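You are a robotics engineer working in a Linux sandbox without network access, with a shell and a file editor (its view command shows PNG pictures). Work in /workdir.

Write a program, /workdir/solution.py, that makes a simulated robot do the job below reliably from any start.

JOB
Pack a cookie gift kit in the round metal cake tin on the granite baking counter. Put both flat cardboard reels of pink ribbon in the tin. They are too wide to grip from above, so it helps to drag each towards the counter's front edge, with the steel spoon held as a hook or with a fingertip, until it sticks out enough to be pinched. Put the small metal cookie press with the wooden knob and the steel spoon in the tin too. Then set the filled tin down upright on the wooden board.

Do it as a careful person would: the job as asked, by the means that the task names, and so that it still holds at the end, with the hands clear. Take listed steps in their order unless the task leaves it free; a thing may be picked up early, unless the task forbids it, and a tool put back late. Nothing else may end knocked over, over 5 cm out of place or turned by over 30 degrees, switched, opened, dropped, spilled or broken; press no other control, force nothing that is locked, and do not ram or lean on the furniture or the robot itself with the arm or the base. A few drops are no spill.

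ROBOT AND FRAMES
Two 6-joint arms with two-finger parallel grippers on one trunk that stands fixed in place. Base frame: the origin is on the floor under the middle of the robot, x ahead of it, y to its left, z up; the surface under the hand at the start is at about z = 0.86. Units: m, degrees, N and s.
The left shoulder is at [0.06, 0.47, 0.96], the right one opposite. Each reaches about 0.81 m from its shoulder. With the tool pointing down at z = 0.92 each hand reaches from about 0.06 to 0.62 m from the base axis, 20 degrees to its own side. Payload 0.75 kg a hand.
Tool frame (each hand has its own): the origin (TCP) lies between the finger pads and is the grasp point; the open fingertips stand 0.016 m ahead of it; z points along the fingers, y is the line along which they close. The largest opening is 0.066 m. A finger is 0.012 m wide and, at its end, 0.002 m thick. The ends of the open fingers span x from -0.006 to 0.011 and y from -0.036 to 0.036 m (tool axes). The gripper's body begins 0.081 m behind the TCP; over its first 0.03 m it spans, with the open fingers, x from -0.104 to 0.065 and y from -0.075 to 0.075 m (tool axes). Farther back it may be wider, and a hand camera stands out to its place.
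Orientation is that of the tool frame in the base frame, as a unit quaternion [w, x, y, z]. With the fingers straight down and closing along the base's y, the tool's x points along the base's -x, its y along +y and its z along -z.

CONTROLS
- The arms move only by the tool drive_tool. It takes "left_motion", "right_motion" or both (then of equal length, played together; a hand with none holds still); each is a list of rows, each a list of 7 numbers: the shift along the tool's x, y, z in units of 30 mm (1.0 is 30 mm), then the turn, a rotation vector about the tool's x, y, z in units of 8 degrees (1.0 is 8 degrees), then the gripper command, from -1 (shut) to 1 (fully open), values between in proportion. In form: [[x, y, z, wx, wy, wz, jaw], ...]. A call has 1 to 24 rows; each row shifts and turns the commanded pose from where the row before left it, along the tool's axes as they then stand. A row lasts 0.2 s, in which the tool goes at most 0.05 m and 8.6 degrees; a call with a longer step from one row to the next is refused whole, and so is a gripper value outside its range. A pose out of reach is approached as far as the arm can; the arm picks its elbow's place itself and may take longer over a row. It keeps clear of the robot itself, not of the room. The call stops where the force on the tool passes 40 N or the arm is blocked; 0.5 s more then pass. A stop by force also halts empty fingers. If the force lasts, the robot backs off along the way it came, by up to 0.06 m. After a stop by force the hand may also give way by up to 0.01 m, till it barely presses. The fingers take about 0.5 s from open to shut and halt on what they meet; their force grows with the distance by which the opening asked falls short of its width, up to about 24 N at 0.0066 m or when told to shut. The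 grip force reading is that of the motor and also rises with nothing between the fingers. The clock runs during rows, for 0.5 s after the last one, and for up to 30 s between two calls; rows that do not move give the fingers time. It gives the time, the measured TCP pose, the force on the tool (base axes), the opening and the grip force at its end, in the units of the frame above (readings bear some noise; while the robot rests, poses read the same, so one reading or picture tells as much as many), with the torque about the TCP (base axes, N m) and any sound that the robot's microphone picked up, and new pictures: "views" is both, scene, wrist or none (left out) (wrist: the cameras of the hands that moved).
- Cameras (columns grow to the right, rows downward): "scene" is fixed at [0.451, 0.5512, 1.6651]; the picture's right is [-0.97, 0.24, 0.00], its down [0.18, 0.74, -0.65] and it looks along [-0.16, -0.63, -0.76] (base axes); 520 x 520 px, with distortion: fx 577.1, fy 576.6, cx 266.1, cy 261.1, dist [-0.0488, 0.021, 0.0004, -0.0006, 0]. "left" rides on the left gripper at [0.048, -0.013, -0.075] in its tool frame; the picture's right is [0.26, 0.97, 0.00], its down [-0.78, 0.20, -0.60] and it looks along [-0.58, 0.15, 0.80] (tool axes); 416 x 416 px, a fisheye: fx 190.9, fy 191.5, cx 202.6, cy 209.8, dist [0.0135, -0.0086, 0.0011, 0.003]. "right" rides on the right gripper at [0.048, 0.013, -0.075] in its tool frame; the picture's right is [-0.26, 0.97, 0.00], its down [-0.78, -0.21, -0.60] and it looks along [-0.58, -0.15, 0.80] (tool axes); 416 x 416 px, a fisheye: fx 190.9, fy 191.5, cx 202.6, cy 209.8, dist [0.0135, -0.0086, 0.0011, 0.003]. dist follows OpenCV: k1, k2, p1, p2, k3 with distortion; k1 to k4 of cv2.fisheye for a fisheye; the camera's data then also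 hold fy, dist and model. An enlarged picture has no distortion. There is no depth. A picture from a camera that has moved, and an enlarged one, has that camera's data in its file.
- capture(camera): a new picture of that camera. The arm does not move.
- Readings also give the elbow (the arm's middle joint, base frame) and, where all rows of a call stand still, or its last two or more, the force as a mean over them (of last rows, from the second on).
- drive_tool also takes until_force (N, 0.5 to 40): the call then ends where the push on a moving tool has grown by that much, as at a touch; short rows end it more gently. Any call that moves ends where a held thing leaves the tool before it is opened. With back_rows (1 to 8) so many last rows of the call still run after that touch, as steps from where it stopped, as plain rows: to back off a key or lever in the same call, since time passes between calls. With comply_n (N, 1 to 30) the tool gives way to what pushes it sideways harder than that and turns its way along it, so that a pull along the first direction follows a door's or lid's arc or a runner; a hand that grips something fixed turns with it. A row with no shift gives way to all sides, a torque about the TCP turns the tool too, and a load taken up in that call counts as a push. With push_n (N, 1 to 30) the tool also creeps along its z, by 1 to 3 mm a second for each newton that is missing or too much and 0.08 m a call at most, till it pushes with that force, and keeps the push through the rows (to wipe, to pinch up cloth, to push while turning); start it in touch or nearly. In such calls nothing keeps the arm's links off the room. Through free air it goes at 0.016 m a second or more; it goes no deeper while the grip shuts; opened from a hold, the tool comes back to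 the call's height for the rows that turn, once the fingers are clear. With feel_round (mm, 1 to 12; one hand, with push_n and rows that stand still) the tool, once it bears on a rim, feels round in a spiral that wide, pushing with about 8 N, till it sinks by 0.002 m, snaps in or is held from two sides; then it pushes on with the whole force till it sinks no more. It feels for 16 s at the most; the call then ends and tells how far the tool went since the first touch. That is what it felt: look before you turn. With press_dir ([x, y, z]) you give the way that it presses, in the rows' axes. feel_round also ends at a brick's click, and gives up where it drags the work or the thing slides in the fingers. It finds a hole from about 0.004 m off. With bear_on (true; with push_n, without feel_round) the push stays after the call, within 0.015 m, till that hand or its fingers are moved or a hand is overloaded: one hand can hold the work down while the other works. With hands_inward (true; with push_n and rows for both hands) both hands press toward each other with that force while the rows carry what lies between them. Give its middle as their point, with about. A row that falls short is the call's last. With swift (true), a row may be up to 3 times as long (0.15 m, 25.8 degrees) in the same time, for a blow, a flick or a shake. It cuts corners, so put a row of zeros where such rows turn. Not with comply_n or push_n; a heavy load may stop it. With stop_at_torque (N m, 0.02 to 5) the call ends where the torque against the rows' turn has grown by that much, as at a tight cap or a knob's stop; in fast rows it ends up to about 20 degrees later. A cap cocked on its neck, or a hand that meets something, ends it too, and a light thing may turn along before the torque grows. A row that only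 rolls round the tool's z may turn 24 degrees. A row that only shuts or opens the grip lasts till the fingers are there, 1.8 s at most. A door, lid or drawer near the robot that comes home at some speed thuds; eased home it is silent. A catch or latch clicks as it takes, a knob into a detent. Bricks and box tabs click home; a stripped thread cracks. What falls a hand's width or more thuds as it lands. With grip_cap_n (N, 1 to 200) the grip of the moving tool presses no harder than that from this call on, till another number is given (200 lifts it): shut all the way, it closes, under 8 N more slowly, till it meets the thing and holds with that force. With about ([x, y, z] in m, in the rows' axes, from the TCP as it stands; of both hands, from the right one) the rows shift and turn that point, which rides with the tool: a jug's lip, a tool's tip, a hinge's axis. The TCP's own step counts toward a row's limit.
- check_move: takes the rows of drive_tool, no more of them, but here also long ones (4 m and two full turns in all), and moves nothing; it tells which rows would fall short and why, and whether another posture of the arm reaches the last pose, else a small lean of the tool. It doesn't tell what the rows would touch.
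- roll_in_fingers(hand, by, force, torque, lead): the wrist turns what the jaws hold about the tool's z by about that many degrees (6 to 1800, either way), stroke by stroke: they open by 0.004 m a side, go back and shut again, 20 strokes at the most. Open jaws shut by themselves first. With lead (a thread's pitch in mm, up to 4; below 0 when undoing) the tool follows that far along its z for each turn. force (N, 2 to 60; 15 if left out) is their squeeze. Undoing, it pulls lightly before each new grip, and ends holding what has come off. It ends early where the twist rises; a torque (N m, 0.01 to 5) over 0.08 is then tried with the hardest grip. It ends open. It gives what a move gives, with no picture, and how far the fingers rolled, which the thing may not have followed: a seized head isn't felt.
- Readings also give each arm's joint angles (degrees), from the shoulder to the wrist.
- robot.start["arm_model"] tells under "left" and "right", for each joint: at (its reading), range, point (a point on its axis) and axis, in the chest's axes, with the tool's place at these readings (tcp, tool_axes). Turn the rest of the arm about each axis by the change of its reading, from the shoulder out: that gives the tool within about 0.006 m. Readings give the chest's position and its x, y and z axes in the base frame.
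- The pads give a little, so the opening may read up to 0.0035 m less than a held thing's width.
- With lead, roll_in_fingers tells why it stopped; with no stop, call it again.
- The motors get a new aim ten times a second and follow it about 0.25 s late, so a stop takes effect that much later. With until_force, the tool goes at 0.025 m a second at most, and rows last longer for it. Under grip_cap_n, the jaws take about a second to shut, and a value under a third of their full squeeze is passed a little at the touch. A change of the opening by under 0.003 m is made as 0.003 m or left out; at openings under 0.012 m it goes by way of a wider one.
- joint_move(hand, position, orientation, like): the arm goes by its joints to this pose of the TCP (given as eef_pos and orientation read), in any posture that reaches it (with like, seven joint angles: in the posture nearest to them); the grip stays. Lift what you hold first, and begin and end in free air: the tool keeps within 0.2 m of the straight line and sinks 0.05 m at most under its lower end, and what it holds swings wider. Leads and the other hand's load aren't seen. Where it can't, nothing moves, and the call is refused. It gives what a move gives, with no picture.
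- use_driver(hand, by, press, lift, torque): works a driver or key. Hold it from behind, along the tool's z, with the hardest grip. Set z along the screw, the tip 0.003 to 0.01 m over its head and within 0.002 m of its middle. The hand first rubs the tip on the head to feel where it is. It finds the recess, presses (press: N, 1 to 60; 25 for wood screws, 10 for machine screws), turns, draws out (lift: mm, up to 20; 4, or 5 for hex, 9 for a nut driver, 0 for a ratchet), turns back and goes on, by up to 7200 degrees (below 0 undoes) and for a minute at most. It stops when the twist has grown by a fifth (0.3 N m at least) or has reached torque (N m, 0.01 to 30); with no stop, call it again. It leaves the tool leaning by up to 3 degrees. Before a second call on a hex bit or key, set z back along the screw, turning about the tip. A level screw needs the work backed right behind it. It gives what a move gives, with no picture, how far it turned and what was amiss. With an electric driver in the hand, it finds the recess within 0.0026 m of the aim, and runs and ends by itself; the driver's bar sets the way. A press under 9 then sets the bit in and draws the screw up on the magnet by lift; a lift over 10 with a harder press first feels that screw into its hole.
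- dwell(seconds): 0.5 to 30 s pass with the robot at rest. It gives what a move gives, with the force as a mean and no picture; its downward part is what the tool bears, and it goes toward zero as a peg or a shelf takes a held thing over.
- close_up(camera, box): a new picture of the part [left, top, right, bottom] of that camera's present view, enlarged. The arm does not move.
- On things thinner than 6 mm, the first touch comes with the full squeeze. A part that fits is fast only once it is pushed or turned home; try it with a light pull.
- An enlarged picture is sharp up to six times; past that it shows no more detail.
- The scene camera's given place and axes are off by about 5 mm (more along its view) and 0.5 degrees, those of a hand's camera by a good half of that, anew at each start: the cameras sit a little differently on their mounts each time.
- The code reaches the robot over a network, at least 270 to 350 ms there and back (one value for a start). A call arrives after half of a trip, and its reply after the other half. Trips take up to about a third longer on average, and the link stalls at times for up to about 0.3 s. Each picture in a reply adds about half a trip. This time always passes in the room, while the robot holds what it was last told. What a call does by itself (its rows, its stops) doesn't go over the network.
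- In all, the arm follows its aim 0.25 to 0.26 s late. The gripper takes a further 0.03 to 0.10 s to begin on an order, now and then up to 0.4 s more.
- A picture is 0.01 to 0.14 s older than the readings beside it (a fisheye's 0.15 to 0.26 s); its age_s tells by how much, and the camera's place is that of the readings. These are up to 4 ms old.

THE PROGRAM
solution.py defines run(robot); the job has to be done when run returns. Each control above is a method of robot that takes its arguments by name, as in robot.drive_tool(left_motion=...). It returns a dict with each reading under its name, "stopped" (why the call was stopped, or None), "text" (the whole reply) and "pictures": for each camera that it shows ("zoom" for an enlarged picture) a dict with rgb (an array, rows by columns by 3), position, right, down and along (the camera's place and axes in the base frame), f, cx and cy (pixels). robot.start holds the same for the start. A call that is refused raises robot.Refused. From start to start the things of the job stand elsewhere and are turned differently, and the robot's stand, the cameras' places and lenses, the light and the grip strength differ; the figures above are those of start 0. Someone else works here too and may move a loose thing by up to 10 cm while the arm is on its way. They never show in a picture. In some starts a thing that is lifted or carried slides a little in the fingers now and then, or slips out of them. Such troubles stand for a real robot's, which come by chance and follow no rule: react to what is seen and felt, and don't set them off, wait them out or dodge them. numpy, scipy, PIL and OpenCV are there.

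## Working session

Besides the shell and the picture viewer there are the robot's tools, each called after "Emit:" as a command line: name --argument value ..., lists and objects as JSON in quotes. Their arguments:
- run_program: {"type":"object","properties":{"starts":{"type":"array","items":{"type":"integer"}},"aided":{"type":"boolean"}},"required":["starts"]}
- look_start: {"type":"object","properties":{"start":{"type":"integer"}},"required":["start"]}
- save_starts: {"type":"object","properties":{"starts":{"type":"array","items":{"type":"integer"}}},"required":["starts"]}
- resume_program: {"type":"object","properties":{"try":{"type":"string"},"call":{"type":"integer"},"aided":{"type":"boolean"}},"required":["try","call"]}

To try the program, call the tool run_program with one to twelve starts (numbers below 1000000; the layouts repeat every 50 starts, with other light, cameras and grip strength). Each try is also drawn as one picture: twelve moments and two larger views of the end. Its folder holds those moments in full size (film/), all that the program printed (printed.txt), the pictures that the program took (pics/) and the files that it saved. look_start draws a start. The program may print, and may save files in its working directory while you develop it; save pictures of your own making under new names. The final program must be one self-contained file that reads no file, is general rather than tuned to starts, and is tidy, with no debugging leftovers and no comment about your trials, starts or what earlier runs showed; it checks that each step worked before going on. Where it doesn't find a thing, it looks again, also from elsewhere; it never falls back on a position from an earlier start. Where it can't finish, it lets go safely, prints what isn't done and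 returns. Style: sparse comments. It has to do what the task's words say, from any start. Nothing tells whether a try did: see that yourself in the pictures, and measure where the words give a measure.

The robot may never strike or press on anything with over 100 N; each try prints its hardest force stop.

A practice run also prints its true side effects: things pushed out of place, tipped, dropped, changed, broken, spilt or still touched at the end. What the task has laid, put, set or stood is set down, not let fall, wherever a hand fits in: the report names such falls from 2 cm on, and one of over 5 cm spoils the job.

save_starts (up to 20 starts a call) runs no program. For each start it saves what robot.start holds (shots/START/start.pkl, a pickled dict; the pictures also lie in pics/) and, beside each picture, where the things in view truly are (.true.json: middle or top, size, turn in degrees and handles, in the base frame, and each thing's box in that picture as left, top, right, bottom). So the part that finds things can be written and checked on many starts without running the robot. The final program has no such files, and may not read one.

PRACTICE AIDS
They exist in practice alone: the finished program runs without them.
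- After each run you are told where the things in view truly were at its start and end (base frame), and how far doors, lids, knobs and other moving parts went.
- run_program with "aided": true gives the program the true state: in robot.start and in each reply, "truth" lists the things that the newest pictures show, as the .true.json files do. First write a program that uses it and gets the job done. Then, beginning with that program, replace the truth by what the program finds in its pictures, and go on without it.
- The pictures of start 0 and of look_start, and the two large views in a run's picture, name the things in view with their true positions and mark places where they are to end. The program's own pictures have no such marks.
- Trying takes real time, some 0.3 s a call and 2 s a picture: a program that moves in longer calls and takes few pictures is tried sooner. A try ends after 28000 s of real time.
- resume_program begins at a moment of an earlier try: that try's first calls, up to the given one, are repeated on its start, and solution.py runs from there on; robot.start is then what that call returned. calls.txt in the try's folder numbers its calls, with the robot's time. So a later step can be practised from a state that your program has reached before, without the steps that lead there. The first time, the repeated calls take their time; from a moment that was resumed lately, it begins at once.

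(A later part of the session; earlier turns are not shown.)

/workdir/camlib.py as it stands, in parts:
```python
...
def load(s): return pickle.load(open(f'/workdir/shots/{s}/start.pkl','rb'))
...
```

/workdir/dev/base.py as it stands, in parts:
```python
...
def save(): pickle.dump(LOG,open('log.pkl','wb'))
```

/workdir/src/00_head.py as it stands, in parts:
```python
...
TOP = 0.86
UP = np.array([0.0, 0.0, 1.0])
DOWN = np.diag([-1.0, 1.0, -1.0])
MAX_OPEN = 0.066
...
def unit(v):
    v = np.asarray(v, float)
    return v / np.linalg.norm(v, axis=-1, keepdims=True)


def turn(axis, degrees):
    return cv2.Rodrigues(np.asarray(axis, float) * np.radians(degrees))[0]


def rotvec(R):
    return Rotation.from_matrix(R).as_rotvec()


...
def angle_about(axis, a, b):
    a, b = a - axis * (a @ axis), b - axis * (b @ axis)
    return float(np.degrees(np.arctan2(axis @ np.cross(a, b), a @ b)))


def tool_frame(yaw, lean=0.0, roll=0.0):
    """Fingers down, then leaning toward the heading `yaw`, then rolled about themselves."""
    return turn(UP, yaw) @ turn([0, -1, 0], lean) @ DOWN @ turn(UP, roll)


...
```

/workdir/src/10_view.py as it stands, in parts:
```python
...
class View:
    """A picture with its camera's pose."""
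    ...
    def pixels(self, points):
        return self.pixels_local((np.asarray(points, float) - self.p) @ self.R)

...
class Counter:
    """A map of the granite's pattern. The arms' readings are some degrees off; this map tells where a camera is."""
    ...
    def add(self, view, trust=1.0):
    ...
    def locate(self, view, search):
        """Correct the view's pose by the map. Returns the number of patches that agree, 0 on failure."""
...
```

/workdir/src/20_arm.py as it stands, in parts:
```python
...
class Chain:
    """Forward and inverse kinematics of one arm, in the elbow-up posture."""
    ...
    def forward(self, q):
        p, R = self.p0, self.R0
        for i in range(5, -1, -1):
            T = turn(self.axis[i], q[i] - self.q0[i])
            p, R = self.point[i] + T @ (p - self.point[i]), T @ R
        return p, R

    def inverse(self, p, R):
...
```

```bash
cd /workdir; cat > src/25_hand.py <<'E'


class Hand:
    """One arm. Poses passed in and out are true ones, in the frame of the counter's map."""

    def __init__(self, robot, name, counter):
        start = robot.start
        self.robot, self.name, self.counter = robot, name, counter
        self.side = 1 if name == "left" else -1
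        self.chain = Chain(start["arm_model"][name], np.array(start["chest position"]), start["chest axes"])
        self.read(start)
        self.aim_p, self.aim_R = self.read_p, self.read_R
        self.jaw = 1.0
        view = View(start["pictures"][name])
        self.cam_p = np.array([0.048, -0.013 * self.side, -0.075])
        self.cam_R = self.read_R.T @ view.R
        self.fixes = []
        self.offsets = np.zeros(9)
        self.rest_p, self.rest_R = np.zeros(3), np.eye(3)
        self.stopped = None

    def read(self, reply):
        w, x, y, z = reply[self.name + "_orientation"]
        self.read_p = np.array(reply[self.name + "_eef_pos"], float)
        self.read_R = Rotation.from_quat([x, y, z, w]).as_matrix()
        self.q = np.array(reply[self.name + "_joint angles"], float)[Chain.JOINTS]
        self.width = reply[self.name + "_grip_width"]
        self.squeeze = reply[self.name + "_gripper_force"]
        self.force = np.array(reply[self.name + "_force"], float)

    def _error(self, q, offsets):
        p0, R0 = self.chain.forward(q)
        p1, R1 = self.chain.forward(q + offsets[:6])
        return p1 - p0 + offsets[6:], R1 @ R0.T

    def pose(self):
        dp, dR = self._error(self.q, self.offsets)
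        return self.read_p + dp + self.rest_p, self.rest_R @ dR @ self.read_R

    def as_read(self, p, R):
        q = self.chain.inverse(p, R)
        dp, dR = self._error(self.q if q is None else q - self.offsets[:6], self.offsets)
        return p - dp - self.rest_p, dR.T @ self.rest_R.T @ R

    def _learn(self, p, R):
        """Fit joint offsets to the poses seen so far, and keep what is left over at this one."""
        self.fixes = self.fixes[-24:] + [(self.q, p - self.read_p, R @ self.read_R.T)]
        prior = np.array([2.0] * 6 + [0.008] * 3)
        A, b = [np.diag(1 / prior)], [np.zeros(9)]
        for q, dp, dR in self.fixes:
            here = self._error(q, self.offsets)
            J = np.zeros((6, 9))
            for i, e in enumerate(np.eye(9) * prior * 0.01):
                there = self._error(q, self.offsets + e)
                J[:, i] = np.r_[there[0] - here[0], cv2.Rodrigues(there[1] @ here[1].T)[0].ravel()] / e[i]
            scale = np.array([0.002] * 3 + [0.01] * 3)
            A.append(J / scale[:, None])
            b.append((np.r_[dp - here[0], rotvec(dR @ here[1].T)] + J @ self.offsets) / scale)
        self.offsets = np.linalg.lstsq(np.vstack(A), np.concatenate(b), rcond=None)[0]
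        dp, dR = self._error(self.q, self.offsets)
        self.rest_p, self.rest_R = p - self.read_p - dp, R @ (dR @ self.read_R).T

    def _place_camera(self, view):
        p, R = self.pose()
        view.p, view.R = p + R @ self.cam_p, R @ self.cam_R

    def look(self):
        """A picture from the hand at rest; where it shows enough granite, it also corrects the hand's pose."""
        reply = self.drive([[0.0] * 6 + [self.jaw]] * 2, views="wrist")
        pic = reply["pictures"].get(self.name) or self.robot.capture(camera=self.name)["pictures"][self.name]
        view = View(pic)
        self._place_camera(view)
        before = self.pose()  #DEV
        view.located = self.counter.locate(view, 16 if len(self.fixes) > 1 else 40) or self.counter.locate(view, 55)
        if view.located:
            R = view.R @ self.cam_R.T
            self._learn(view.p - R @ self.cam_p, R)
        p, R = self.pose()  #DEV
        note(self.name, "look", view.located, "pos", p.round(4), "surprise", mm(p - before[0]), deg(R @ before[1].T), "hidden", mm(p - self.read_p), deg(R @ self.read_R.T))  #DEV
        keep("look", self, view)  #DEV
        return view

    def zoom(self, view, point, radius):
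        """An enlarged part of the picture just taken."""
        u, v = view.pixels(point)
        half = np.clip(radius / np.linalg.norm(point - view.p) * view.f[0] * 1.15, view.size / 12, view.size / 3)
        u, v = np.clip([u, v], half, view.size - half)
        reply = self.robot.close_up(camera=self.name, box=[int(u - half), int(v - half), int(u + half), int(v + half)])
        near = View(reply["pictures"]["zoom"])
        near.p, near.R, near.located = view.p, view.R, view.located
        keep("zoom", self, near)  #DEV
        return near

    def drive(self, rows, **options):
        for i in range(0, len(rows), 24):
            reply = self.robot.drive_tool(**{self.name + "_motion": rows[i:i + 24]}, **options)
            self.read(reply)
            self.stopped = reply["stopped"]
            if self.stopped:
                note(self.name, "STOPPED", self.stopped, self.force, self.width)  #DEV
                self.aim_p, self.aim_R = self.read_p, self.read_R
                break
        return reply

    def between(self, p0, R0, p1, R1, n):
        """n poses along a straight line, rolling the way round that the last joint allows."""
        swing = np.cross(R0[:, 2], R1[:, 2])
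        size = np.degrees(np.arctan2(np.linalg.norm(swing), R0[:, 2] @ R1[:, 2]))
        axis = unit(swing + 1e-12)
        roll = angle_about(R1[:, 2], turn(axis, size) @ R0[:, 0], R1[:, 0])

        def poses(roll, n):
            return [(p0 + t * (p1 - p0), turn(axis, t * size) @ R0 @ turn(UP, t * roll)) for t in np.arange(1, n + 1) / n]

        if abs(roll) > 30:
            last = [self.chain.inverse(*pose) for pose in [(p0, R0)] + poses(roll, 8)]
            if np.abs(np.diff([q[5] for q in last if q is not None] or [0, 0])).max(initial=0) > 180:
                roll -= np.sign(roll) * 360
        return poses(roll, n or int(np.ceil(max(np.linalg.norm(p1 - p0) / 0.01, np.hypot(size, roll) / 4, 1))))

    def _rows_to(self, p, R, step):
        fine = self.between(self.aim_p, self.aim_R, p, R, 0)
        spin = np.degrees(np.linalg.norm(rotvec(self.aim_R.T @ fine[0][1]))) * len(fine)
        n = int(np.ceil(max(np.linalg.norm(p - self.aim_p) / step, spin / min(8.0, 300 * step), 1)))
        rows = []
        for p1, R1 in self.between(self.aim_p, self.aim_R, p, R, n):
            shift, spin = self.aim_R.T @ (p1 - self.aim_p), np.degrees(rotvec(self.aim_R.T @ R1))
            rows.append([float(v) for v in (*shift / 0.03, *spin / 8, self.jaw)])
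            self.aim_p, self.aim_R = p1, R1
        return rows

    def follow(self, poses, step=0.03, keep_lag=False):
        """Drive through the poses. With keep_lag, the arm's present sag is taken to stay as it is."""
        lag_p, lag_R = (self.aim_p - self.read_p, self.aim_R @ self.read_R.T) if keep_lag else (0, np.eye(3))
        rows = []
        for p, R in poses:
            p, R = self.as_read(np.asarray(p, float), R)
            rows += self._rows_to(p + lag_p, lag_R @ R, step)
        self.drive(rows)
        note(self.name, "move", np.round(poses[-1][0], 4), "err", mm(self.pose()[0] - poses[-1][0]), deg(self.pose()[1] @ poses[-1][1].T), "lag", mm(self.aim_p - self.read_p), "F", self.force, "w", self.width, self.squeeze)  #DEV
        return not self.stopped

    def reach(self, p, R, step=0.02, within=0.0015, tries=5, keep_lag=True):
        """Go to a pose in free air and work off the joints' friction and sag."""
        for _ in range(tries):
            if not self.follow([(p, R)], step, keep_lag):
                return False
            keep_lag = True
            now_p, now_R = self.pose()
            if np.linalg.norm(now_p - p) < within and np.linalg.norm(rotvec(now_R @ R.T)) < 12 * within:
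                break
            if np.linalg.norm(self.aim_p - self.read_p) > 0.03:
                return False
        return True

    def set_jaws(self, opening, rows=1, **options):
        self.jaw = float(np.clip(2 * opening / MAX_OPEN - 1, -1, 1))
        self.drive([[0.0] * 6 + [self.jaw]] * rows, **options)
        note(self.name, "jaws", opening, "w", self.width, self.squeeze, "pos", self.pose()[0].round(4), "F", self.force)  #DEV
E
cat > dev/devtools.py <<'E'

import pickle, copy
LOG = []
CLOCK = [0.0]
def note(*a): print(*a)
def mm(v): return (np.asarray(v) * 1000).round(1)
def deg(R): return np.degrees(rotvec(R)).round(1)
def keep(tag, hand, view, **kw):
    d = dict(tag=tag, view=dict(view.__dict__), **kw)
    if hand is not None:
        d.update(hand=hand.name, q=hand.q, read=(hand.read_p, hand.read_R), pose=hand.pose(), width=hand.width, cam=(hand.cam_p, hand.cam_R))
    LOG.append(d)
def dump(): pickle.dump(LOG, open('log.pkl', 'wb'))
def T(o, name): return [np.array(t['centre']) for t in o['truth'] if t['name'] == name]
def scene_zoom(robot, X, half, tag='scene'):
    sc = View(robot.start['pictures']['scene'])
    u, v = sc.pixels(X); h = max(half / np.linalg.norm(X - sc.p) * sc.f[0], 30)
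    u, v = np.clip([u, v], h, 520 - h)
    o = robot.close_up(camera='scene', box=[int(u - h), int(v - h), int(u + h), int(v + h)])
    z = View(o['pictures']['zoom']); keep(tag, None, z, truth=o.get('truth')); return z, o
E
cat > dev/e2.py <<'E'

def run(robot):
    try: go(robot)
    finally: dump()
def go(robot):
    st=robot.start
    C=Counter();R=Hand(robot,'right',C);L=Hand(robot,'left',C)
    keep('start',None,View(st['pictures']['scene']),truth=st.get('truth'))
    for h in (R,L): h.follow([(np.array([0.10,0.27*h.side,1.12]),DOWN)],0.045)
    for y in (-0.22,0.12):
        z,_=scene_zoom(robot,np.array([0.41,y,TOP]),0.27,'map');C.add(z)
    for h,ys in ((R,(-0.27,-0.10)),(L,(0.08,))):
        for y in ys:
            h.follow([(np.array([0.38,y,1.08]),DOWN)],0.045);v=h.look()
            if v.located: C.add(v)
        if h is R:
            for p,Rr in (([0.33,-0.15,0.96],DOWN),([0.33,-0.15,0.93],DOWN),([0.33,-0.15,0.96],DOWN),([0.30,-0.15,0.96],DOWN),([0.33,-0.15,0.96],DOWN),([0.33,-0.15,0.96],tool_frame(60)),([0.33,-0.15,0.96],tool_frame(-45)),
                  ([0.42,0.03,0.98],tool_frame(55,35)),([0.42,-0.1,1.0],tool_frame(20,35,-90)),([0.25,-0.15,1.0],tool_frame(0,65,-90)),([0.25,-0.15,0.95],tool_frame(0,65,-90)),([0.21,-0.15,0.92],tool_frame(0,65,-90)),([0.21,-0.15,0.90],tool_frame(0,65,-90)),([0.21,-0.15,0.98],tool_frame(0,65,-90)),([0.3,-0.15,1.05],DOWN)):
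                print('---',p);h.reach(np.array(p),Rr,0.03,keep_lag=False);h.look()
            print(h.offsets)
        else:
            for p,Rr in (([0.3,0.1,0.95],DOWN),([0.3,0.1,0.95],tool_frame(-90)),([0.3,0.1,0.95],tool_frame(80)),([0.4,-0.03,1.0],tool_frame(-55,30)),([0.3,0.1,1.05],DOWN)):
                print('---',p);h.reach(np.array(p),Rr,0.03,keep_lag=False);h.look()
            print(h.offsets)
        h.follow([(np.array([0.10,0.27*h.side,1.12]),DOWN)],0.045)
E
cat src/00_head.py dev/devtools.py src/10_view.py src/20_arm.py src/25_hand.py dev/e2.py > solution.py
```

```text
(no output)
```

Emit:
run_program --starts '[18,8]' --aided true

```text
start 18: the program ran to its end; ended at 128 s after 78 calls; force stops 0; side effects: none; picture: runs/004_start18/film.png
truly, at the start (base frame, m): ribbon reel middle [0.324, -0.033, 0.871], turned -116.0 degrees; round cake tin middle [0.515, -0.163, 0.89], turned 4.0 degrees; ribbon reel middle [0.338, -0.152, 0.871], turned -71.0 degrees; star cookie press middle [0.461, 0.005, 0.88], turned 90.0 degrees; table spoon middle [0.35, 0.07, 0.863], turned -180.0 degrees; wooden spice board middle [0.5, 0.16, 0.866], turned -180.0 degrees; dish of apricot glaze middle [0.42, -0.37, 0.873], turned 90.0 degrees; stand mixer bowl middle [0.54, 0.331, 0.954], turned -90.0 degrees; stand mixer whisk middle [0.54, 0.35, 0.947], turned to 0.0 degrees (shut 0.0, open 360.0); stand mixer tilt head middle [0.597, 0.35, 1.15], turned to -0.0 degrees (shut 0.0, open 55.0); pastry brush middle [0.42, -0.5, 0.866], turned -180.0 degrees; baking counter second drawer middle [0.458, -0.26, 0.716], slid to 0.0 (shut 0.0, open 0.38); kitchen scale tare button middle [0.654, -0.025, 0.879], slid to -0.0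 (shut 0.0, open 0.002); plain layer gateau middle [0.7, -0.33, 0.978], turned 90.0 degrees; icing turntable plate middle [0.7, -0.33, 0.946], turned to 0.0 degrees (shut 0.0, open 360.0)
truly, at the end (base frame, m): ribbon reel middle [0.324, -0.033, 0.871], turned -116.0 degrees; round cake tin middle [0.515, -0.163, 0.89], turned 4.0 degrees; ribbon reel middle [0.338, -0.152, 0.871], turned -71.0 degrees; star cookie press middle [0.461, 0.005, 0.88], turned 90.0 degrees; table spoon middle [0.35, 0.07, 0.863], turned -180.0 degrees; wooden spice board middle [0.5, 0.16, 0.866], turned -180.0 degrees; dish of apricot glaze middle [0.42, -0.37, 0.873], turned 90.0 degrees
truly, parts that move: stand mixer whisk turns from 0 (shut) to 360 (open) degrees: 0 at the start, 0 to 0 on the way, 0 at the end; stand mixer tilt head turns from 0 (shut) to 55 (open) degrees: -0 at the start, -0 to -0 on the way, -0 at the end; baking counter second drawer slides from 0 (shut) to 380 (open) mm: 0 at the start, 0 to 0 on the way, 0 at the end; kitchen scale tare button slides from 0 (shut) to 2 (open) mm: -0 at the start, -0 to -0 on the way, -0 at the end; icing turntable plate turns from 0 (shut) to 360 (open) degrees: 0 at the start, 0 to 0 on the way, 0 at the end; baking counter first drawer slides from 0 (shut) to 380 (open) mm: 0 at the start, 0 to 0 on the way, 0 at the end; stand mixer speed dial turns from 0 (shut) to 120 (open) degrees: 0 at the start, 0 to 0 on the way, 0 at the end
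.9  0.3 -3.4] F [-15.8  18.7 -12.7] w 0.0659 0.0
left look 91 pos [0.3762 0.077  1.084 ] surprise [-4.2 -1.7  0.6] [ 0.7 -1.2 -1.3] hidden [-4.2 -1.7  0.6] [ 0.7 -1.2 -1.3]
--- [0.3, 0.1, 0.95]
left move [0.3  0.1  0.95] err [  2.3  -0.3 -10.2] [ 1.2  0.7 -0.1] lag [-2.3  0.3 10.2] F [ 11.4 -15.2   0.1] w 0.0659 0.0
left move [0.3  0.1  0.95] err [-0.7 -0.2 -0.2] [-0.1  0.  -0. ] lag [-1.7  0.5 10.4] F [ 10.8 -15.    1.3] w 0.0659 0.0
left look 76 pos [0.2978 0.099  0.949 ] surprise [-0.8 -1.  -1. ] [ 0.1 -0.1  0. ] hidden [-4.  -1.9 -0.6] [ 0.7 -1.4 -2.2]
--- [0.3, 0.1, 0.95]
left move [0.3  0.1  0.95] err [-1.2  0.2 -0.1] [ 0.  -0.1  0.5] lag [ 1.2 -0.2  0.1] F [-8.4  9.5 -3.9] w 0.0659 0.1
left look 86 pos [0.3    0.0996 0.9505] surprise [ 1.  -0.5  0.4] [-0.3  0.4  0. ] hidden [-3.  -2.4 -0.2] [ 0.4 -1.1 -2.2]
--- [0.3, 0.1, 0.95]
left move [0.3  0.1  0.95] err [ 0.6 -0.5  0.3] [-0.1 -0.2 -0.3] lag [-0.6  0.5 -0.3] F [ 4.7 -7.5  3.6] w 0.0659 0.0
left look 96 pos [0.2991 0.0993 0.9504] surprise [-1.4 -0.4  0.3] [ 0.5 -0.   0.1] hidden [-4.4 -2.7  0.1] [ 1.  -1.1 -2.1]
--- [0.4, -0.03, 1.0]
left move [ 0.4  -0.03  1.  ] err [-2.2  3.   1.9] [0.  0.3 0.2] lag [ 2.2 -3.  -1.9] F [-13.6  14.9  -3.1] w 0.0659 0.1
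left move [ 0.4  -0.03  1.  ] err [ 1.3 -1.7  1.9] [-0.2 -0.1  0.1] lag [ 0.9 -1.4 -3.9] F [-12.7  17.8  -6.4] w 0.0659 0.1
left move [ 0.4  -0.03  1.  ] err [ 1.6 -1.7  0.9] [-0.2 -0.1  0.1] lag [-0.7  0.3 -4.8] F [ 3.5 -6.1  6.8] w 0.0659 0.0
left move [ 0.4  -0.03  1.  ] err [ 0.5  0.3 -6.6] [ 0.5  0.2 -0.2] lag [-1.1 -0.1  1.7] F [  7.6 -11.1   5. ] w 0.0659 0.0
left move [ 0.4  -0.03  1.  ] err [ 0.1  1.1 -6.8] [ 0.9  0.2 -0.1] lag [-1.2 -1.3  8.5] F [-5.6  8.2 -6.1] w 0.0659 0.0
left look 153 pos [ 0.4026 -0.0277  0.9932] surprise [ 2.4  1.  -0.9] [-0.2 -0.4 -0. ] hidden [-4.6 -3.4 -0.5] [ 1.1 -1.8 -1.8]
--- [0.3, 0.1, 1.05]
left move [0.3  0.1  1.05] err [ 3.6 -2.3 -8.6] [0.7 0.1 0.2] lag [-3.6  2.2  8.7] F [ 11.6 -15.3   4.5] w 0.0659 0.0
left move [0.3  0.1  1.05] err [-0.8 -0.  -0.4] [-0.   0.5  0.1] lag [-2.9  2.3  9. ] F [ 10.1 -14.1   2.6] w 0.0659 0.0
left look 84 pos [0.2979 0.1008 1.0511] surprise [-1.   0.7  1.2] [ 0.1 -0.  -0.1] hidden [-3.7 -1.2  0.4] [ 0.7 -1.4 -1.9]
[ 5.91870306e-01 -6.68600804e-02 -1.35639658e-01 -1.43854104e+00
  1.09520979e-01 -1.24237289e+00 -3.79945739e-03 -1.99705476e-03
 -1.21376225e-03]
left move [0.1  0.27 1.12] err [ 0.6 -4.1  0.9] [-0.3 -0.4  0.4] lag [-0.7  4.1 -0.9] F [ 2.4 -8.2  6.3] w 0.0659 0.0

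start 8: the program ran to its end; ended at 131 s after 79 calls; force stops 0; side effects: none; picture: runs/004_start8/film.png
truly, at the start (base frame, m): ribbon reel middle [0.326, -0.135, 0.871], turned 40.0 degrees; round cake tin middle [0.48, -0.18, 0.89], turned 90.0 degrees; ribbon reel middle [0.262, -0.323, 0.871], turned 4.0 degrees; star cookie press middle [0.393, -0.03, 0.88], turned 90.0 degrees; table spoon middle [0.243, 0.098, 0.863], turned -84.0 degrees; wooden spice board middle [0.45, 0.11, 0.866], turned -180.0 degrees; dish of apricot glaze middle [0.37, -0.42, 0.873], turned 90.0 degrees; stand mixer bowl middle [0.49, 0.28, 0.954], turned -90.0 degrees; stand mixer whisk middle [0.49, 0.3, 0.947], turned to 0.0 degrees (shut 0.0, open 360.0); stand mixer tilt head middle [0.548, 0.3, 1.15], turned to -0.0 degrees (shut 0.0, open 55.0); plain layer gateau middle [0.65, -0.38, 0.978], turned 90.0 degrees; pastry brush middle [0.37, -0.55, 0.866], turned 180.0 degrees; icing turntable plate middle [0.65, -0.38, 0.946], turned to 0.0 degrees (shut 0.0, open 360.0); baking counter second drawer middle [0.408, -0.31, 0.716], slid to 0.0 (shut 0.0, open 0.38); kitchen scale tare button middle [0.604, -0.075, 0.879], slid to -0.0 (shut 0.0, open 0.002); icing turntable middle [0.65, -0.38, 0.9], turned -90.0 degrees
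truly, at the end (base frame, m): ribbon reel middle [0.326, -0.135, 0.871], turned 40.0 degrees; round cake tin middle [0.48, -0.18, 0.89], turned 90.0 degrees; ribbon reel middle [0.262, -0.323, 0.871], turned 4.0 degrees; star cookie press middle [0.393, -0.03, 0.88], turned 90.0 degrees; table spoon middle [0.243, 0.098, 0.863], turned -84.0 degrees; wooden spice board middle [0.45, 0.11, 0.866], turned -180.0 degrees; dish of apricot glaze middle [0.37, -0.42, 0.873], turned 90.0 degrees; stand mixer whisk middle [0.49, 0.3, 0.947], turned to 0.0 degrees (shut 0.0, open 360.0); stand mixer bowl middle [0.49, 0.28, 0.954], turned -90.0 degrees; stand mixer tilt head middle [0.548, 0.3, 1.15], turned to -0.0 degrees (shut 0.0, open 55.0)
truly, parts that move: stand mixer whisk turns from 0 (shut) to 360 (open) degrees: 0 at the start, 0 to 0 on the way, 0 at the end; stand mixer tilt head turns from 0 (shut) to 55 (open) degrees: -0 at the start, -0 to -0 on the way, -0 at the end; icing turntable plate turns from 0 (shut) to 360 (open) degrees: 0 at the start, 0 to 0 on the way, 0 at the end; baking counter second drawer slides from 0 (shut) to 380 (open) mm: 0 at the start, 0 to 0 on the way, 0 at the end; kitchen scale tare button slides from 0 (shut) to 2 (open) mm: -0 at the start, -0 to -0 on the way, -0 at the end; stand mixer speed dial turns from 0 (shut) to 120 (open) degrees: 0 at the start, 0 to 0 on the way, 0 at the end; baking counter first drawer slides from 0 (shut) to 380 (open) mm: 0 at the start, 0 to 0 on the way, 0 at the end
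left look 111 pos [0.2992 0.0986 0.9494] surprise [-0.3 -1.5  0.1] [-0.   0.   0.2] hidden [-5.5  1.1 -4. ] [ 0.1 -0.5 -3.1]
--- [0.3, 0.1, 0.95]
left move [0.3  0.1  0.95] err [-0.9 -0.4 -1.9] [0.1 0.2 0.4] lag [0.8 0.4 1.9] F [-3.2  4.2 -4. ] w 0.0659 0.1
left move [0.3  0.1  0.95] err [-0.8 -0.3 -1.8] [ 0.1  0.2 -0.2] lag [1.6 0.6 3.7] F [ 2.9 -5.9 -0.3] w 0.0659 0.1
left move [0.3  0.1  0.95] err [ 0.4  0.4 -1.7] [ 0.1  0.2 -0.2] lag [1.1 0.2 5.4] F [-2.8  2.1 -5.2] w 0.0659 0.0
left move [0.3  0.1  0.95] err [-0.2  1.1 -1.4] [ 0.3  0.2 -0.2] lag [ 1.3 -1.   6.8] F [ 4.4 -7.  -1.3] w 0.0659 0.0
left move [0.3  0.1  0.95] err [ 0.   0.7 -1.2] [ 0.1  0.2 -0.2] lag [ 1.2 -1.7  8. ] F [-1.1  0.9 -5.2] w 0.0659 0.0
left look 92 pos [0.3022 0.098  0.949 ] surprise [ 2.1 -2.8 -0.2] [-0.4  0.   0.2] hidden [-3.4 -1.7 -4.2] [-0.2 -0.5 -2.9]
--- [0.3, 0.1, 0.95]
left move [0.3  0.1  0.95] err [ 0.8 -0.5 -3.5] [ 0.2  0.1 -0.4] lag [-0.9  0.5  3.5] F [ 4.4 -5.8 -0.8] w 0.0659 0.1
left move [0.3  0.1  0.95] err [-0.4  0.6 -3.1] [0.3 0.4 0.2] lag [-0.5 -0.1  6.7] F [ 6.3 -7.9 -2.3] w 0.0659 0.0
left move [0.3  0.1  0.95] err [-0.4  0.7 -3. ] [0.3 0.4 0.2] lag [-0.2 -0.8  9.7] F [ 4.8 -8.2 -2.1] w 0.0659 0.2
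left move [0.3  0.1  0.95] err [-0.1  0.2 -0.5] [ 0.2 -0.   0.2] lag [-0.2 -0.9 10.2] F [  8.5 -11.9  -0.3] w 0.0659 0.0
left look 134 pos [0.2961 0.1006 0.9505] surprise [-4.1  0.8  0.1] [0.6 0.4 0.1] hidden [-7.5 -0.9 -4.1] [ 0.4 -0.  -2.8]
--- [0.4, -0.03, 1.0]
left move [ 0.4  -0.03  1.  ] err [-1.8  1.6  2.2] [0.  0.2 0.3] lag [ 1.8 -1.6 -2.2] F [-2.9  3.   2. ] w 0.0659 0.1
left move [ 0.4  -0.03  1.  ] err [-0.   1.2  0.5] [-0.1 -0.1 -0.2] lag [ 1.8 -2.8 -2.8] F [-10.9  15.6  -2.7] w 0.0659 0.0
left look 136 pos [ 0.4061 -0.0286  1.0008] surprise [5.8 0.4 0. ] [-0.3 -1.  -0.1] hidden [-3.4 -1.3 -4. ] [ 0.8 -1.9 -2.5]
--- [0.3, 0.1, 1.05]
left move [0.3  0.1  1.05] err [ 3.8 -3.2 -8.9] [ 0.4  0.3 -0.3] lag [-3.8  3.2  8.9] F [ 12.7 -17.1   5.6] w 0.0659 0.0
left move [0.3  0.1  1.05] err [-0.8  0.8  0. ] [0.  0.2 0.3] lag [-3.   2.4  8.9] F [ 11.5 -16.1   5.9] w 0.0659 0.0
left look 127 pos [0.2957 0.1029 1.0506] surprise [-2.7  2.   0.5] [ 0.1  0.2 -0.1] hidden [-5.7  0.9 -3.8] [ 0.  -0.5 -3. ]
[ 9.52682055e-02 -6.36418839e-02 -1.28258748e-01 -3.92576870e-01
  2.35497088e-02 -2.81285227e+00 -5.66455972e-03 -1.19178882e-04
 -5.19379464e-03]
left move [0.1  0.27 1.12] err [ 1.  -2.4  0.1] [-0.8 -0.3  0. ] lag [-1.   2.5 -0.1] F [ 2.8 -7.8  6.7] w 0.0659 0.1
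```

```bash
cd /workdir; grep -E "^right look|^---|^\[" runs/004_start18/printed.txt | cut -c1-150 | head -34 | sed 's/right look//'; echo; grep -E "^right move" runs/004_start18/printed.txt | sed 's/right move//; s/F .*//' | sed -n '4,22p'
```

```text
 100 pos [ 0.3779 -0.2747  1.0807] surprise [ 2.2 -3.3  0.2] [-0.8  0.7 -2.4] hidden [ 2.2 -3.3  0.2] [-0.8  0.7 -2.4]
 131 pos [ 0.3767 -0.1035  1.0798] surprise [-2.4  1.   0.2] [-0.2 -0.2 -0. ] hidden [ 2.6 -2.5 -0.3] [-1.2  0.3 -2.5]
--- [0.33, -0.15, 0.96]
 104 pos [ 0.3298 -0.1514  0.9582] surprise [ 0.6 -0.8 -1.1] [ 0.2  0.2 -0.1] hidden [ 2.4 -3.5 -0.9] [-0.9  0.5 -2.4]
--- [0.33, -0.15, 0.93]
 113 pos [ 0.3301 -0.1496  0.9281] surprise [-0.2 -0.  -0. ] [-0.1 -0.1 -0. ] hidden [ 2.1 -3.7 -0.9] [-1.   0.4 -2.4]
--- [0.33, -0.15, 0.96]
 108 pos [ 0.3309 -0.1498  0.9621] surprise [ 0. -0. -0.] [-0.   0.2  0.1] hidden [ 2.3 -3.5 -0.9] [-1.1  0.6 -2.3]
--- [0.3, -0.15, 0.96]
 89 pos [ 0.2997 -0.1498  0.9601] surprise [ 0.1 -0.4 -0.3] [-0.  -0.1 -0.1] hidden [ 2.5 -3.8 -1.1] [-1.1  0.4 -2.4]
--- [0.33, -0.15, 0.96]
 109 pos [ 0.3299 -0.1498  0.9607] surprise [-0.1  0.4  0.3] [ 0.1  0.1 -0. ] hidden [ 2.3 -3.5 -0.9] [-1.   0.5 -2.4]
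--- [0.33, -0.15, 0.96]
 109 pos [ 0.3252 -0.1459  0.9595] surprise [-5.3  3.1  0.2] [0.2 0.2 0.1] hidden [-3.  -0.4 -0.7] [-0.8  0.7 -2.3]
--- [0.33, -0.15, 0.96]
 143 pos [ 0.336  -0.158   0.9597] surprise [ 5.9 -8.   0. ] [-0.3 -0.2  0.1] hidden [ 2.9 -8.4 -0.7] [-1.1  0.5 -2.3]
--- [0.42, 0.03, 0.98]
 113 pos [0.4144 0.0398 0.9831] surprise [-5.7  9.   2.7] [0.7 0.1 0. ] hidden [-1.3  0.8 -0.9] [ 0.2  1.5 -1.9]
--- [0.42, -0.1, 1.0]
 79 pos [ 0.4137 -0.1025  0.9955] surprise [-5.2 -1.6 -4.7] [-0.3  0.4 -0. ] hidden [-4.9 -1.3 -4.7] [ 0.5  1.  -2.2]
--- [0.25, -0.15, 1.0]
 115 pos [ 0.2524 -0.1485  1.0023] surprise [2.6 2.3 2.1] [-0.1 -0.1 -0.6] hidden [ 0.1 -0.5  0.6] [ 1.8 -0.5 -1.6]
--- [0.25, -0.15, 0.95]
 135 pos [ 0.2502 -0.1501  0.9482] surprise [-0.1  0.1 -0.3] [-0.  -0.3  0.1] hidden [ 0.  -0.6  0.3] [ 1.8 -0.8 -1.4]
--- [0.21, -0.15, 0.92]
 101 pos [ 0.209  -0.149   0.9195] surprise [0.2 1.  0.3] [-0.1  0.1 -0.1] hidden [0.1 0.2 0.7] [ 1.7 -0.7 -1.5]
--- [0.21, -0.15, 0.9]
 0 pos [ 0.2094 -0.1509  0.8967] surprise [0. 0. 0.] [0. 0. 0.] hidden [0.2 0.2 0.6] [ 1.7 -0.7 -1.5]
--- [0.21, -0.15, 0.98]
 124 pos [ 0.2097 -0.1497  0.9799] surprise [-0.5 -0.9 -0.4] [ 0.1 -0.   0.2] hidden [-0.5 -0.6  0.5] [ 1.8 -0.7 -1.4]
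--- [0.3, -0.15, 1.05]
 107 pos [ 0.3025 -0.1516  1.0528] surprise [ 2.6 -1.3  1.5] [-0.3  0.1  0. ] hidden [ 3.  -3.3 -0.5] [-1.2  0.4 -2.5]
[ 1.23810141e-01  8.83336725e-01 -5.55364199e-01 -3.13452668e-01
--- [0.3, 0.1, 0.95]

 [ 0.33 -0.15  0.96] err [ 1.6  0.6 -6.9] [-0.9  0.9  0.1] lag [-1.7 -0.7  6.9] 
 [ 0.33 -0.15  0.96] err [-0.2 -0.7 -0.4] [ 0.1 -0.  -0.3] lag [-1.5  0.   7.4] 
 [ 0.33 -0.15  0.93] err [1.3 0.2 7.5] [ 0.9 -0.5 -0.3] lag [-1.3 -0.2 -7.5] 
 [ 0.33 -0.15  0.93] err [ 0.9  0.4 -0.9] [-0.1 -0.2  0.2] lag [-2.3 -0.6 -6.6] 
 [ 0.33 -0.15  0.96] err [ -2.1  -1.7 -12.7] [-1.3  0.9  0.2] lag [ 2.1  1.6 12.7] 
 [ 0.33 -0.15  0.96] err [0.5 0.4 0.2] [-0.1  0.5 -0.4] lag [ 1.5  1.2 12.6] 
 [ 0.3  -0.15  0.96] err [ 1.9  0.3 -6. ] [-0.5  0.5  0.2] lag [-1.9 -0.3  6. ] 
 [ 0.3  -0.15  0.96] err [-0.2  0.9  0.4] [ 0.  -0.   0.1] lag [-1.7 -1.3  5.6] 
 [ 0.33 -0.15  0.96] err [-3.3 -1.4  2.9] [ 0.2 -0.2  0. ] lag [ 3.3  1.4 -2.9] 
 [ 0.33 -0.15  0.96] err [-0.4 -0.5  0.1] [0. 0. 0.] lag [ 3.7  1.9 -2.9] 
 [ 0.33 -0.15  0.96] err [ 0.6  1.1 -0.5] [ 0.   0.1 -0.6] lag [-0.6 -1.1  0.5] 
 [ 0.33 -0.15  0.96] err [-1.7 -0.1 -0.6] [-0.2  0.1  0.5] lag [1.6 0.1 0.6] 
 [ 0.33 -0.15  0.96] err [-0.1 -0.1 -0.3] [ 0.  -0.  -0.3] lag [1.7 0.2 0.9] 
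 [0.42 0.03 0.98] err [-0.5 -4.  -0.4] [-0.4  0.5 -0.6] lag [0.5 3.9 0.4] 
 [0.42 0.03 0.98] err [-0.1  0.4  0.2] [-0.2 -0.3  0.3] lag [0.6 3.6 0.2] 
 [ 0.42 -0.1   1.  ] err [ 0.7  5.  -9.6] [-0.5  1.  -0.3] lag [-0.8 -5.1  9.7] 
 [ 0.42 -0.1   1.  ] err [-0.7 -1.9 -0.5] [-0.6 -0.   0.3] lag [-0.1 -3.3 10.2] 
 [ 0.42 -0.1   1.  ] err [ 0.1 -1.8 -0.2] [-0.1 -0.1 -0.1] lag [-0.1 -1.5 10.5] 
 [ 0.42 -0.1   1.  ] err [ 0.2 -1.9  0.1] [-0.  -0.2 -0.2] lag [-0.3  0.3 10.5] 
```

```bash
cd /workdir; sed -i 's/^def note(\*a): print(\*a)/NOTES = open("notes.txt", "w")\ndef note(*a): print(*a, file=NOTES, flush=True)/' dev/devtools.py
cat > dev/e3.py <<'E'

def run(robot):
    try: go(robot)
    finally: dump()
def go(robot):
    st=robot.start
    C=Counter();R=Hand(robot,'right',C);L=Hand(robot,'left',C)
    rng=np.random.default_rng(int(st['pictures']['scene']['f']))
    for h in (R,L): h.follow([(np.array([0.10,0.27*h.side,1.12]),DOWN)],0.045)
    for h in (R,L):
        s=h.side
        for base,Rb in (([0.33,0.13*s,0.98],DOWN),([0.40,0.04*s,1.0],tool_frame(-50*s,30)),([0.25,0.13*s,1.0],tool_frame(0,65,90*s))):
            h.follow([(np.array(base),Rb)],0.04)
            q0=h.chain.inverse(np.array(base),Rb)
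            for k in range(14):
                d=rng.uniform(-1,1,6)*[4,4,4,5,5,5]*(1 if k%2==0 else 0.35)
                qa=h.chain.inverse(h.aim_p,h.aim_R)
                q=q0+d if k%2==0 else qa+d
                qb=h.q
                h.follow([h.chain.forward(q)],0.01 if k%4<2 else 0.03)
                q1=h.q
                h.drive([[0.]*6+[1.]]*2)
                LOG.append(dict(tag='fr',hand=h.name,cmd0=qa,cmd=h.chain.inverse(h.aim_p,h.aim_R),q0=qb,q1=q1,q2=h.q,F=h.force))
        h.follow([(np.array([0.3,0.15*h.side,1.08]),DOWN),(np.array([0.10,0.27*h.side,1.12]),DOWN)],0.045)
E
cat src/00_head.py dev/devtools.py src/10_view.py src/20_arm.py src/25_hand.py dev/e3.py > solution.py
```

```text
(no output)
```

Emit:
run_program --starts '[1,2]'

```text
start 1: the program ran to its end; ended at 261 s after 178 calls; force stops 0; side effects: none; picture: runs/005_start1/film.png
truly, at the start (base frame, m): ribbon reel middle [0.282, -0.033, 0.871], turned 61.0 degrees; round cake tin middle [0.48, -0.08, 0.89], turned 90.0 degrees; ribbon reel middle [0.271, -0.209, 0.871], turned -168.0 degrees; star cookie press middle [0.446, 0.069, 0.88], turned -173.0 degrees; table spoon middle [0.3, 0.12, 0.863], turned 180.0 degrees; wooden spice board middle [0.45, 0.21, 0.866], turned -180.0 degrees; dish of apricot glaze middle [0.37, -0.32, 0.873], turned 90.0 degrees; stand mixer bowl middle [0.49, 0.38, 0.954], turned -90.0 degrees; stand mixer whisk middle [0.49, 0.4, 0.947], turned to 0.0 degrees (shut 0.0, open 360.0); stand mixer tilt head middle [0.548, 0.4, 1.15], turned to -0.0 degrees (shut 0.0, open 55.0); baking counter second drawer middle [0.408, -0.21, 0.716], slid to 0.0 (shut 0.0, open 0.38); pastry brush middle [0.37, -0.45, 0.866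], turned 180.0 degrees; plain layer gateau middle [0.65, -0.28, 0.978], turned 90.0 degrees; stand mixer speed dial middle [0.64, 0.344, 1.01], turned to 0.0 degrees (shut 0.0, open 120.0); icing turntable plate middle [0.65, -0.28, 0.946], turned to 0.0 degrees (shut 0.0, open 360.0)
truly, at the end (base frame, m): ribbon reel middle [0.282, -0.033, 0.871], turned 61.0 degrees; round cake tin middle [0.48, -0.08, 0.89], turned 90.0 degrees; ribbon reel middle [0.271, -0.209, 0.871], turned -168.0 degrees; star cookie press middle [0.446, 0.069, 0.88], turned -173.0 degrees; table spoon middle [0.3, 0.12, 0.863], turned 180.0 degrees; wooden spice board middle [0.45, 0.21, 0.866], turned -180.0 degrees; dish of apricot glaze middle [0.37, -0.32, 0.873], turned 90.0 degrees; pastry brush middle [0.37, -0.45, 0.866], turned 180.0 degrees; stand mixer bowl middle [0.49, 0.38, 0.954], turned -90.0 degrees; stand mixer whisk middle [0.49, 0.4, 0.947], turned to 0.0 degrees (shut 0.0, open 360.0)
truly, parts that move: stand mixer whisk turns from 0 (shut) to 360 (open) degrees: 0 at the start, 0 to 0 on the way, 0 at the end; stand mixer tilt head turns from 0 (shut) to 55 (open) degrees: -0 at the start, -0 to -0 on the way, -0 at the end; baking counter second drawer slides from 0 (shut) to 380 (open) mm: 0 at the start, 0 to 0 on the way, 0 at the end; stand mixer speed dial turns from 0 (shut) to 120 (open) degrees: 0 at the start, 0 to 0 on the way, 0 at the end; icing turntable plate turns from 0 (shut) to 360 (open) degrees: 0 at the start, 0 to 0 on the way, 0 at the end; baking counter first drawer slides from 0 (shut) to 380 (open) mm: 0 at the start, 0 to 0 on the way, 0 at the end

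start 2: the program ran to its end; ended at 242 s after 178 calls; force stops 0; side effects: none; picture: runs/005_start2/film.png
truly, at the start (base frame, m): ribbon reel middle [0.347, -0.082, 0.871], turned 128.0 degrees; round cake tin middle [0.53, -0.13, 0.89], turned 90.0 degrees; ribbon reel middle [0.31, -0.257, 0.871], turned 142.0 degrees; star cookie press middle [0.458, 0.023, 0.88], turned 167.0 degrees; table spoon middle [0.314, 0.133, 0.863], turned 112.0 degrees; wooden spice board middle [0.5, 0.16, 0.866], turned -180.0 degrees; dish of apricot glaze middle [0.42, -0.37, 0.873], turned 90.0 degrees; stand mixer bowl middle [0.54, 0.331, 0.954], turned -90.0 degrees; stand mixer whisk middle [0.54, 0.35, 0.947], turned to 0.0 degrees (shut 0.0, open 360.0); pastry brush middle [0.42, -0.5, 0.866], turned -180.0 degrees; stand mixer tilt head middle [0.597, 0.35, 1.15], turned to -0.0 degrees (shut 0.0, open 55.0); baking counter second drawer middle [0.458, -0.26, 0.716], slid to 0.0 (shut 0.0, open 0.38); plain layer gateau middle [0.7, -0.33, 0.978], turned 90.0 degrees; kitchen scale tare button middle [0.654, -0.025, 0.879], slid to -0.0 (shut 0.0, open 0.002); icing turntable plate middle [0.7, -0.33, 0.946], turned to 0.0 degrees (shut 0.0, open 360.0)
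truly, at the end (base frame, m): ribbon reel middle [0.347, -0.082, 0.871], turned 128.0 degrees; round cake tin middle [0.53, -0.13, 0.89], turned 90.0 degrees; ribbon reel middle [0.31, -0.257, 0.871], turned 142.0 degrees; star cookie press middle [0.458, 0.023, 0.88], turned 167.0 degrees; table spoon middle [0.314, 0.133, 0.863], turned 112.0 degrees; wooden spice board middle [0.5, 0.16, 0.866], turned -180.0 degrees; dish of apricot glaze middle [0.42, -0.37, 0.873], turned 90.0 degrees
truly, parts that move: stand mixer whisk turns from 0 (shut) to 360 (open) degrees: 0 at the start, 0 to 0 on the way, 0 at the end; stand mixer tilt head turns from 0 (shut) to 55 (open) degrees: -0 at the start, -0 to -0 on the way, -0 at the end; baking counter second drawer slides from 0 (shut) to 380 (open) mm: 0 at the start, 0 to 0 on the way, 0 at the end; kitchen scale tare button slides from 0 (shut) to 2 (open) mm: -0 at the start, -0 to -0 on the way, -0 at the end; icing turntable plate turns from 0 (shut) to 360 (open) degrees: 0 at the start, 0 to 0 on the way, 0 at the end; baking counter first drawer slides from 0 (shut) to 380 (open) mm: 0 at the start, 0 to 0 on the way, 0 at the end; stand mixer speed dial turns from 0 (shut) to 120 (open) degrees: 0 at the start, 0 to 0 on the way, 0 at the end
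```

```bash
cd /workdir; python3 -c "import matplotlib" ; cat > dev/plotlib.py <<'E'
import numpy as np
from PIL import Image,ImageDraw
def scatter(series,xl,yl,size=(330,260),title=''):
    im=Image.new('RGB',size,'white');d=ImageDraw.Draw(im)
    X=lambda x:(x-xl[0])/(xl[1]-xl[0])*size[0];Y=lambda y:size[1]-(y-yl[0])/(yl[1]-yl[0])*size[1]
    for y in np.arange(np.ceil(yl[0]),yl[1],1): d.line([0,Y(y),size[0],Y(y)],fill=(200,200,200) if y else (0,0,0))
    d.line([X(0),0,X(0),size[1]],fill='black');d.text((3,3),title,fill='black')
    for xs,ys,c in series:
        for x,y in zip(xs,ys): d.ellipse([X(x)-2,Y(y)-2,X(x)+2,Y(y)+2],fill=c)
    return im
E
python3 - <<'E'
import sys;sys.path.insert(0,'dev')
from plotlib import *
import pickle
out=Image.new('RGB',(335*6,265*4))
r=0
for s in(1,2):
  L=[d for d in pickle.load(open(f'runs/005_start{s}/log.pkl','rb')) if d['tag']=='fr']
  for h in('right','left'):
    D=[d for d in L if d['hand']==h]
    for j in range(6):
        ser=[]
        for g,c in enumerate(('red','green','blue')):
            E=D[14*g:14*g+14]
            ser.append(([d['cmd'][j]-d['q0'][j] for d in E],[d['cmd'][j]-d['q2'][j] for d in E],c))
        out.paste(scatter(ser,(-6,6),(-2.5,2.5),title=f'{s} {h} J{j+1}'),(335*j,265*r))
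    print(np.abs([d['q2']-d['q1'] for d in D]).mean(0))
    r+=1
out.save('pics/a.png')
E
```

```text
[0.04047619 0.04047619 0.0952381  0.0547619  0.08809524 0.03809524]
[0.05       0.05238095 0.08809524 0.07619048 0.06666667 0.0452381 ]
[0.05       0.02619048 0.06190476 0.07380952 0.07380952 0.05      ]
[0.04761905 0.03571429 0.08095238 0.06428571 0.06428571 0.04761905]Traceback (most recent call last):
  File "<string>", line 1, in <module>
    import matplotlib
ModuleNotFoundError: No module named 'matplotlib'
```

View /workdir/pics/a.png

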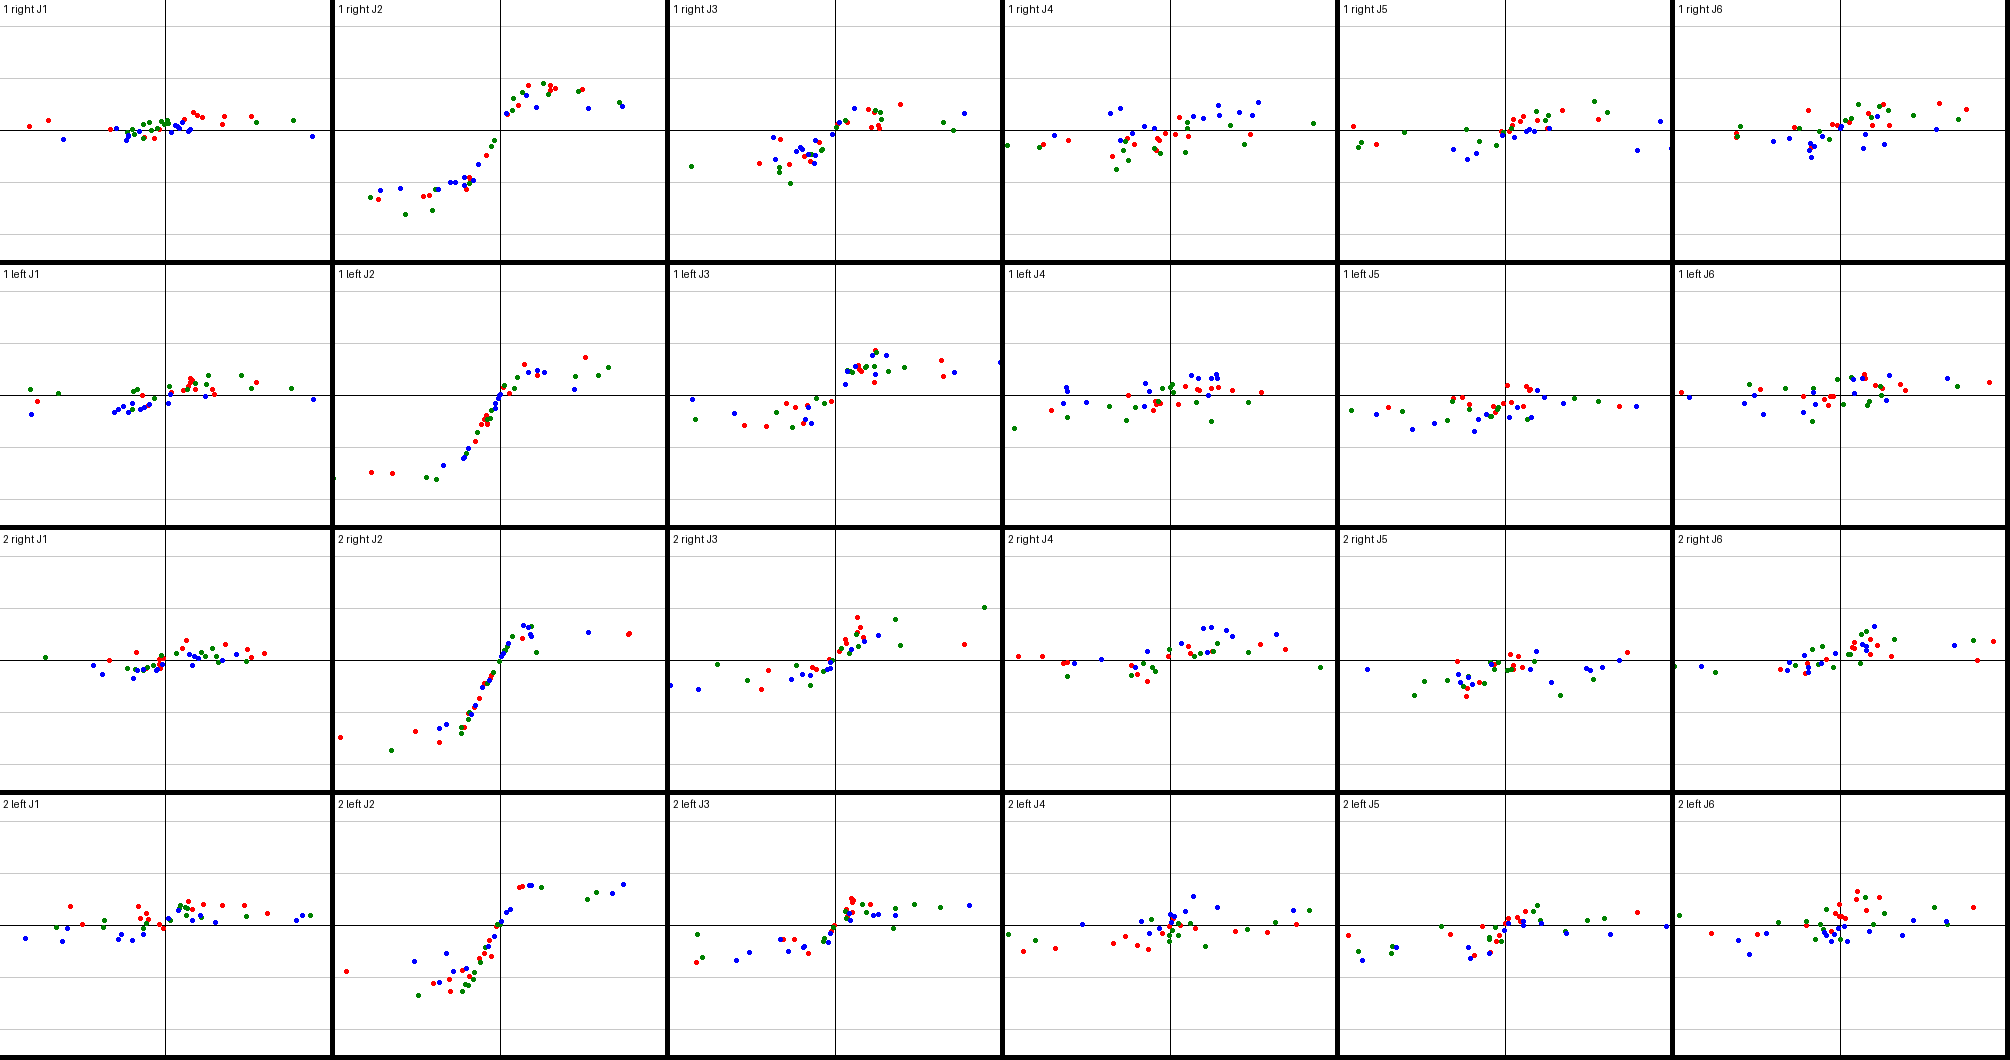

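```bash
cd /workdir; cat > dev/offline.py <<'E'
import glob,pickle,json,time,sys
from PIL import Image,ImageDraw
for _f in sorted(glob.glob('/workdir/src/*.py')): exec(compile(open(_f).read(),_f,'exec'))
def note(*a): pass
def keep(*a,**k): pass
def mm(v): return (np.asarray(v) * 1000).round(1)
def deg(R): return np.degrees(rotvec(R)).round(1)
def mkview(d):
    v=View.__new__(View);v.__dict__.update(d['view'] if 'view' in d else d);return v
def loadlog(p): return pickle.load(open(glob.glob(f'/workdir/runs/{p}/log.pkl')[0],'rb'))
def start(s): return pickle.load(open(f'/workdir/shots/{s}/start.pkl','rb'))
def sheet(ims,cols,path='/workdir/pics/a.png'):
    ims=[i if isinstance(i,Image.Image) else Image.fromarray(np.clip(i,0,255).astype(np.uint8)) for i in ims]
    w=max(i.size[0] for i in ims)+3;h=max(i.size[1] for i in ims)+3
    o=Image.new('RGB',(w*cols,h*((len(ims)+cols-1)//cols)))
    for k,i in enumerate(ims):o.paste(i,(w*(k%cols),h*(k//cols)))
    o.save(path)
np.set_printoptions(suppress=True,linewidth=170)
E
python3 - <<'E'
exec(open('/workdir/dev/offline.py').read())
ims=[]
for r in('004_start18','004_start8'):
    L=loadlog(r)
    for h in('right','left'):
        P=np.array([d['view']['rgb'].mean(-1) for d in L if d['tag']=='look' and d['hand']==h])
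        m=P.mean(0)
        ims.append(Image.fromarray(m[120:330,20:400].astype(np.uint8)).resize((950,525),Image.BICUBIC))
sheet(ims,2)
E
```

```text
(no output)
```

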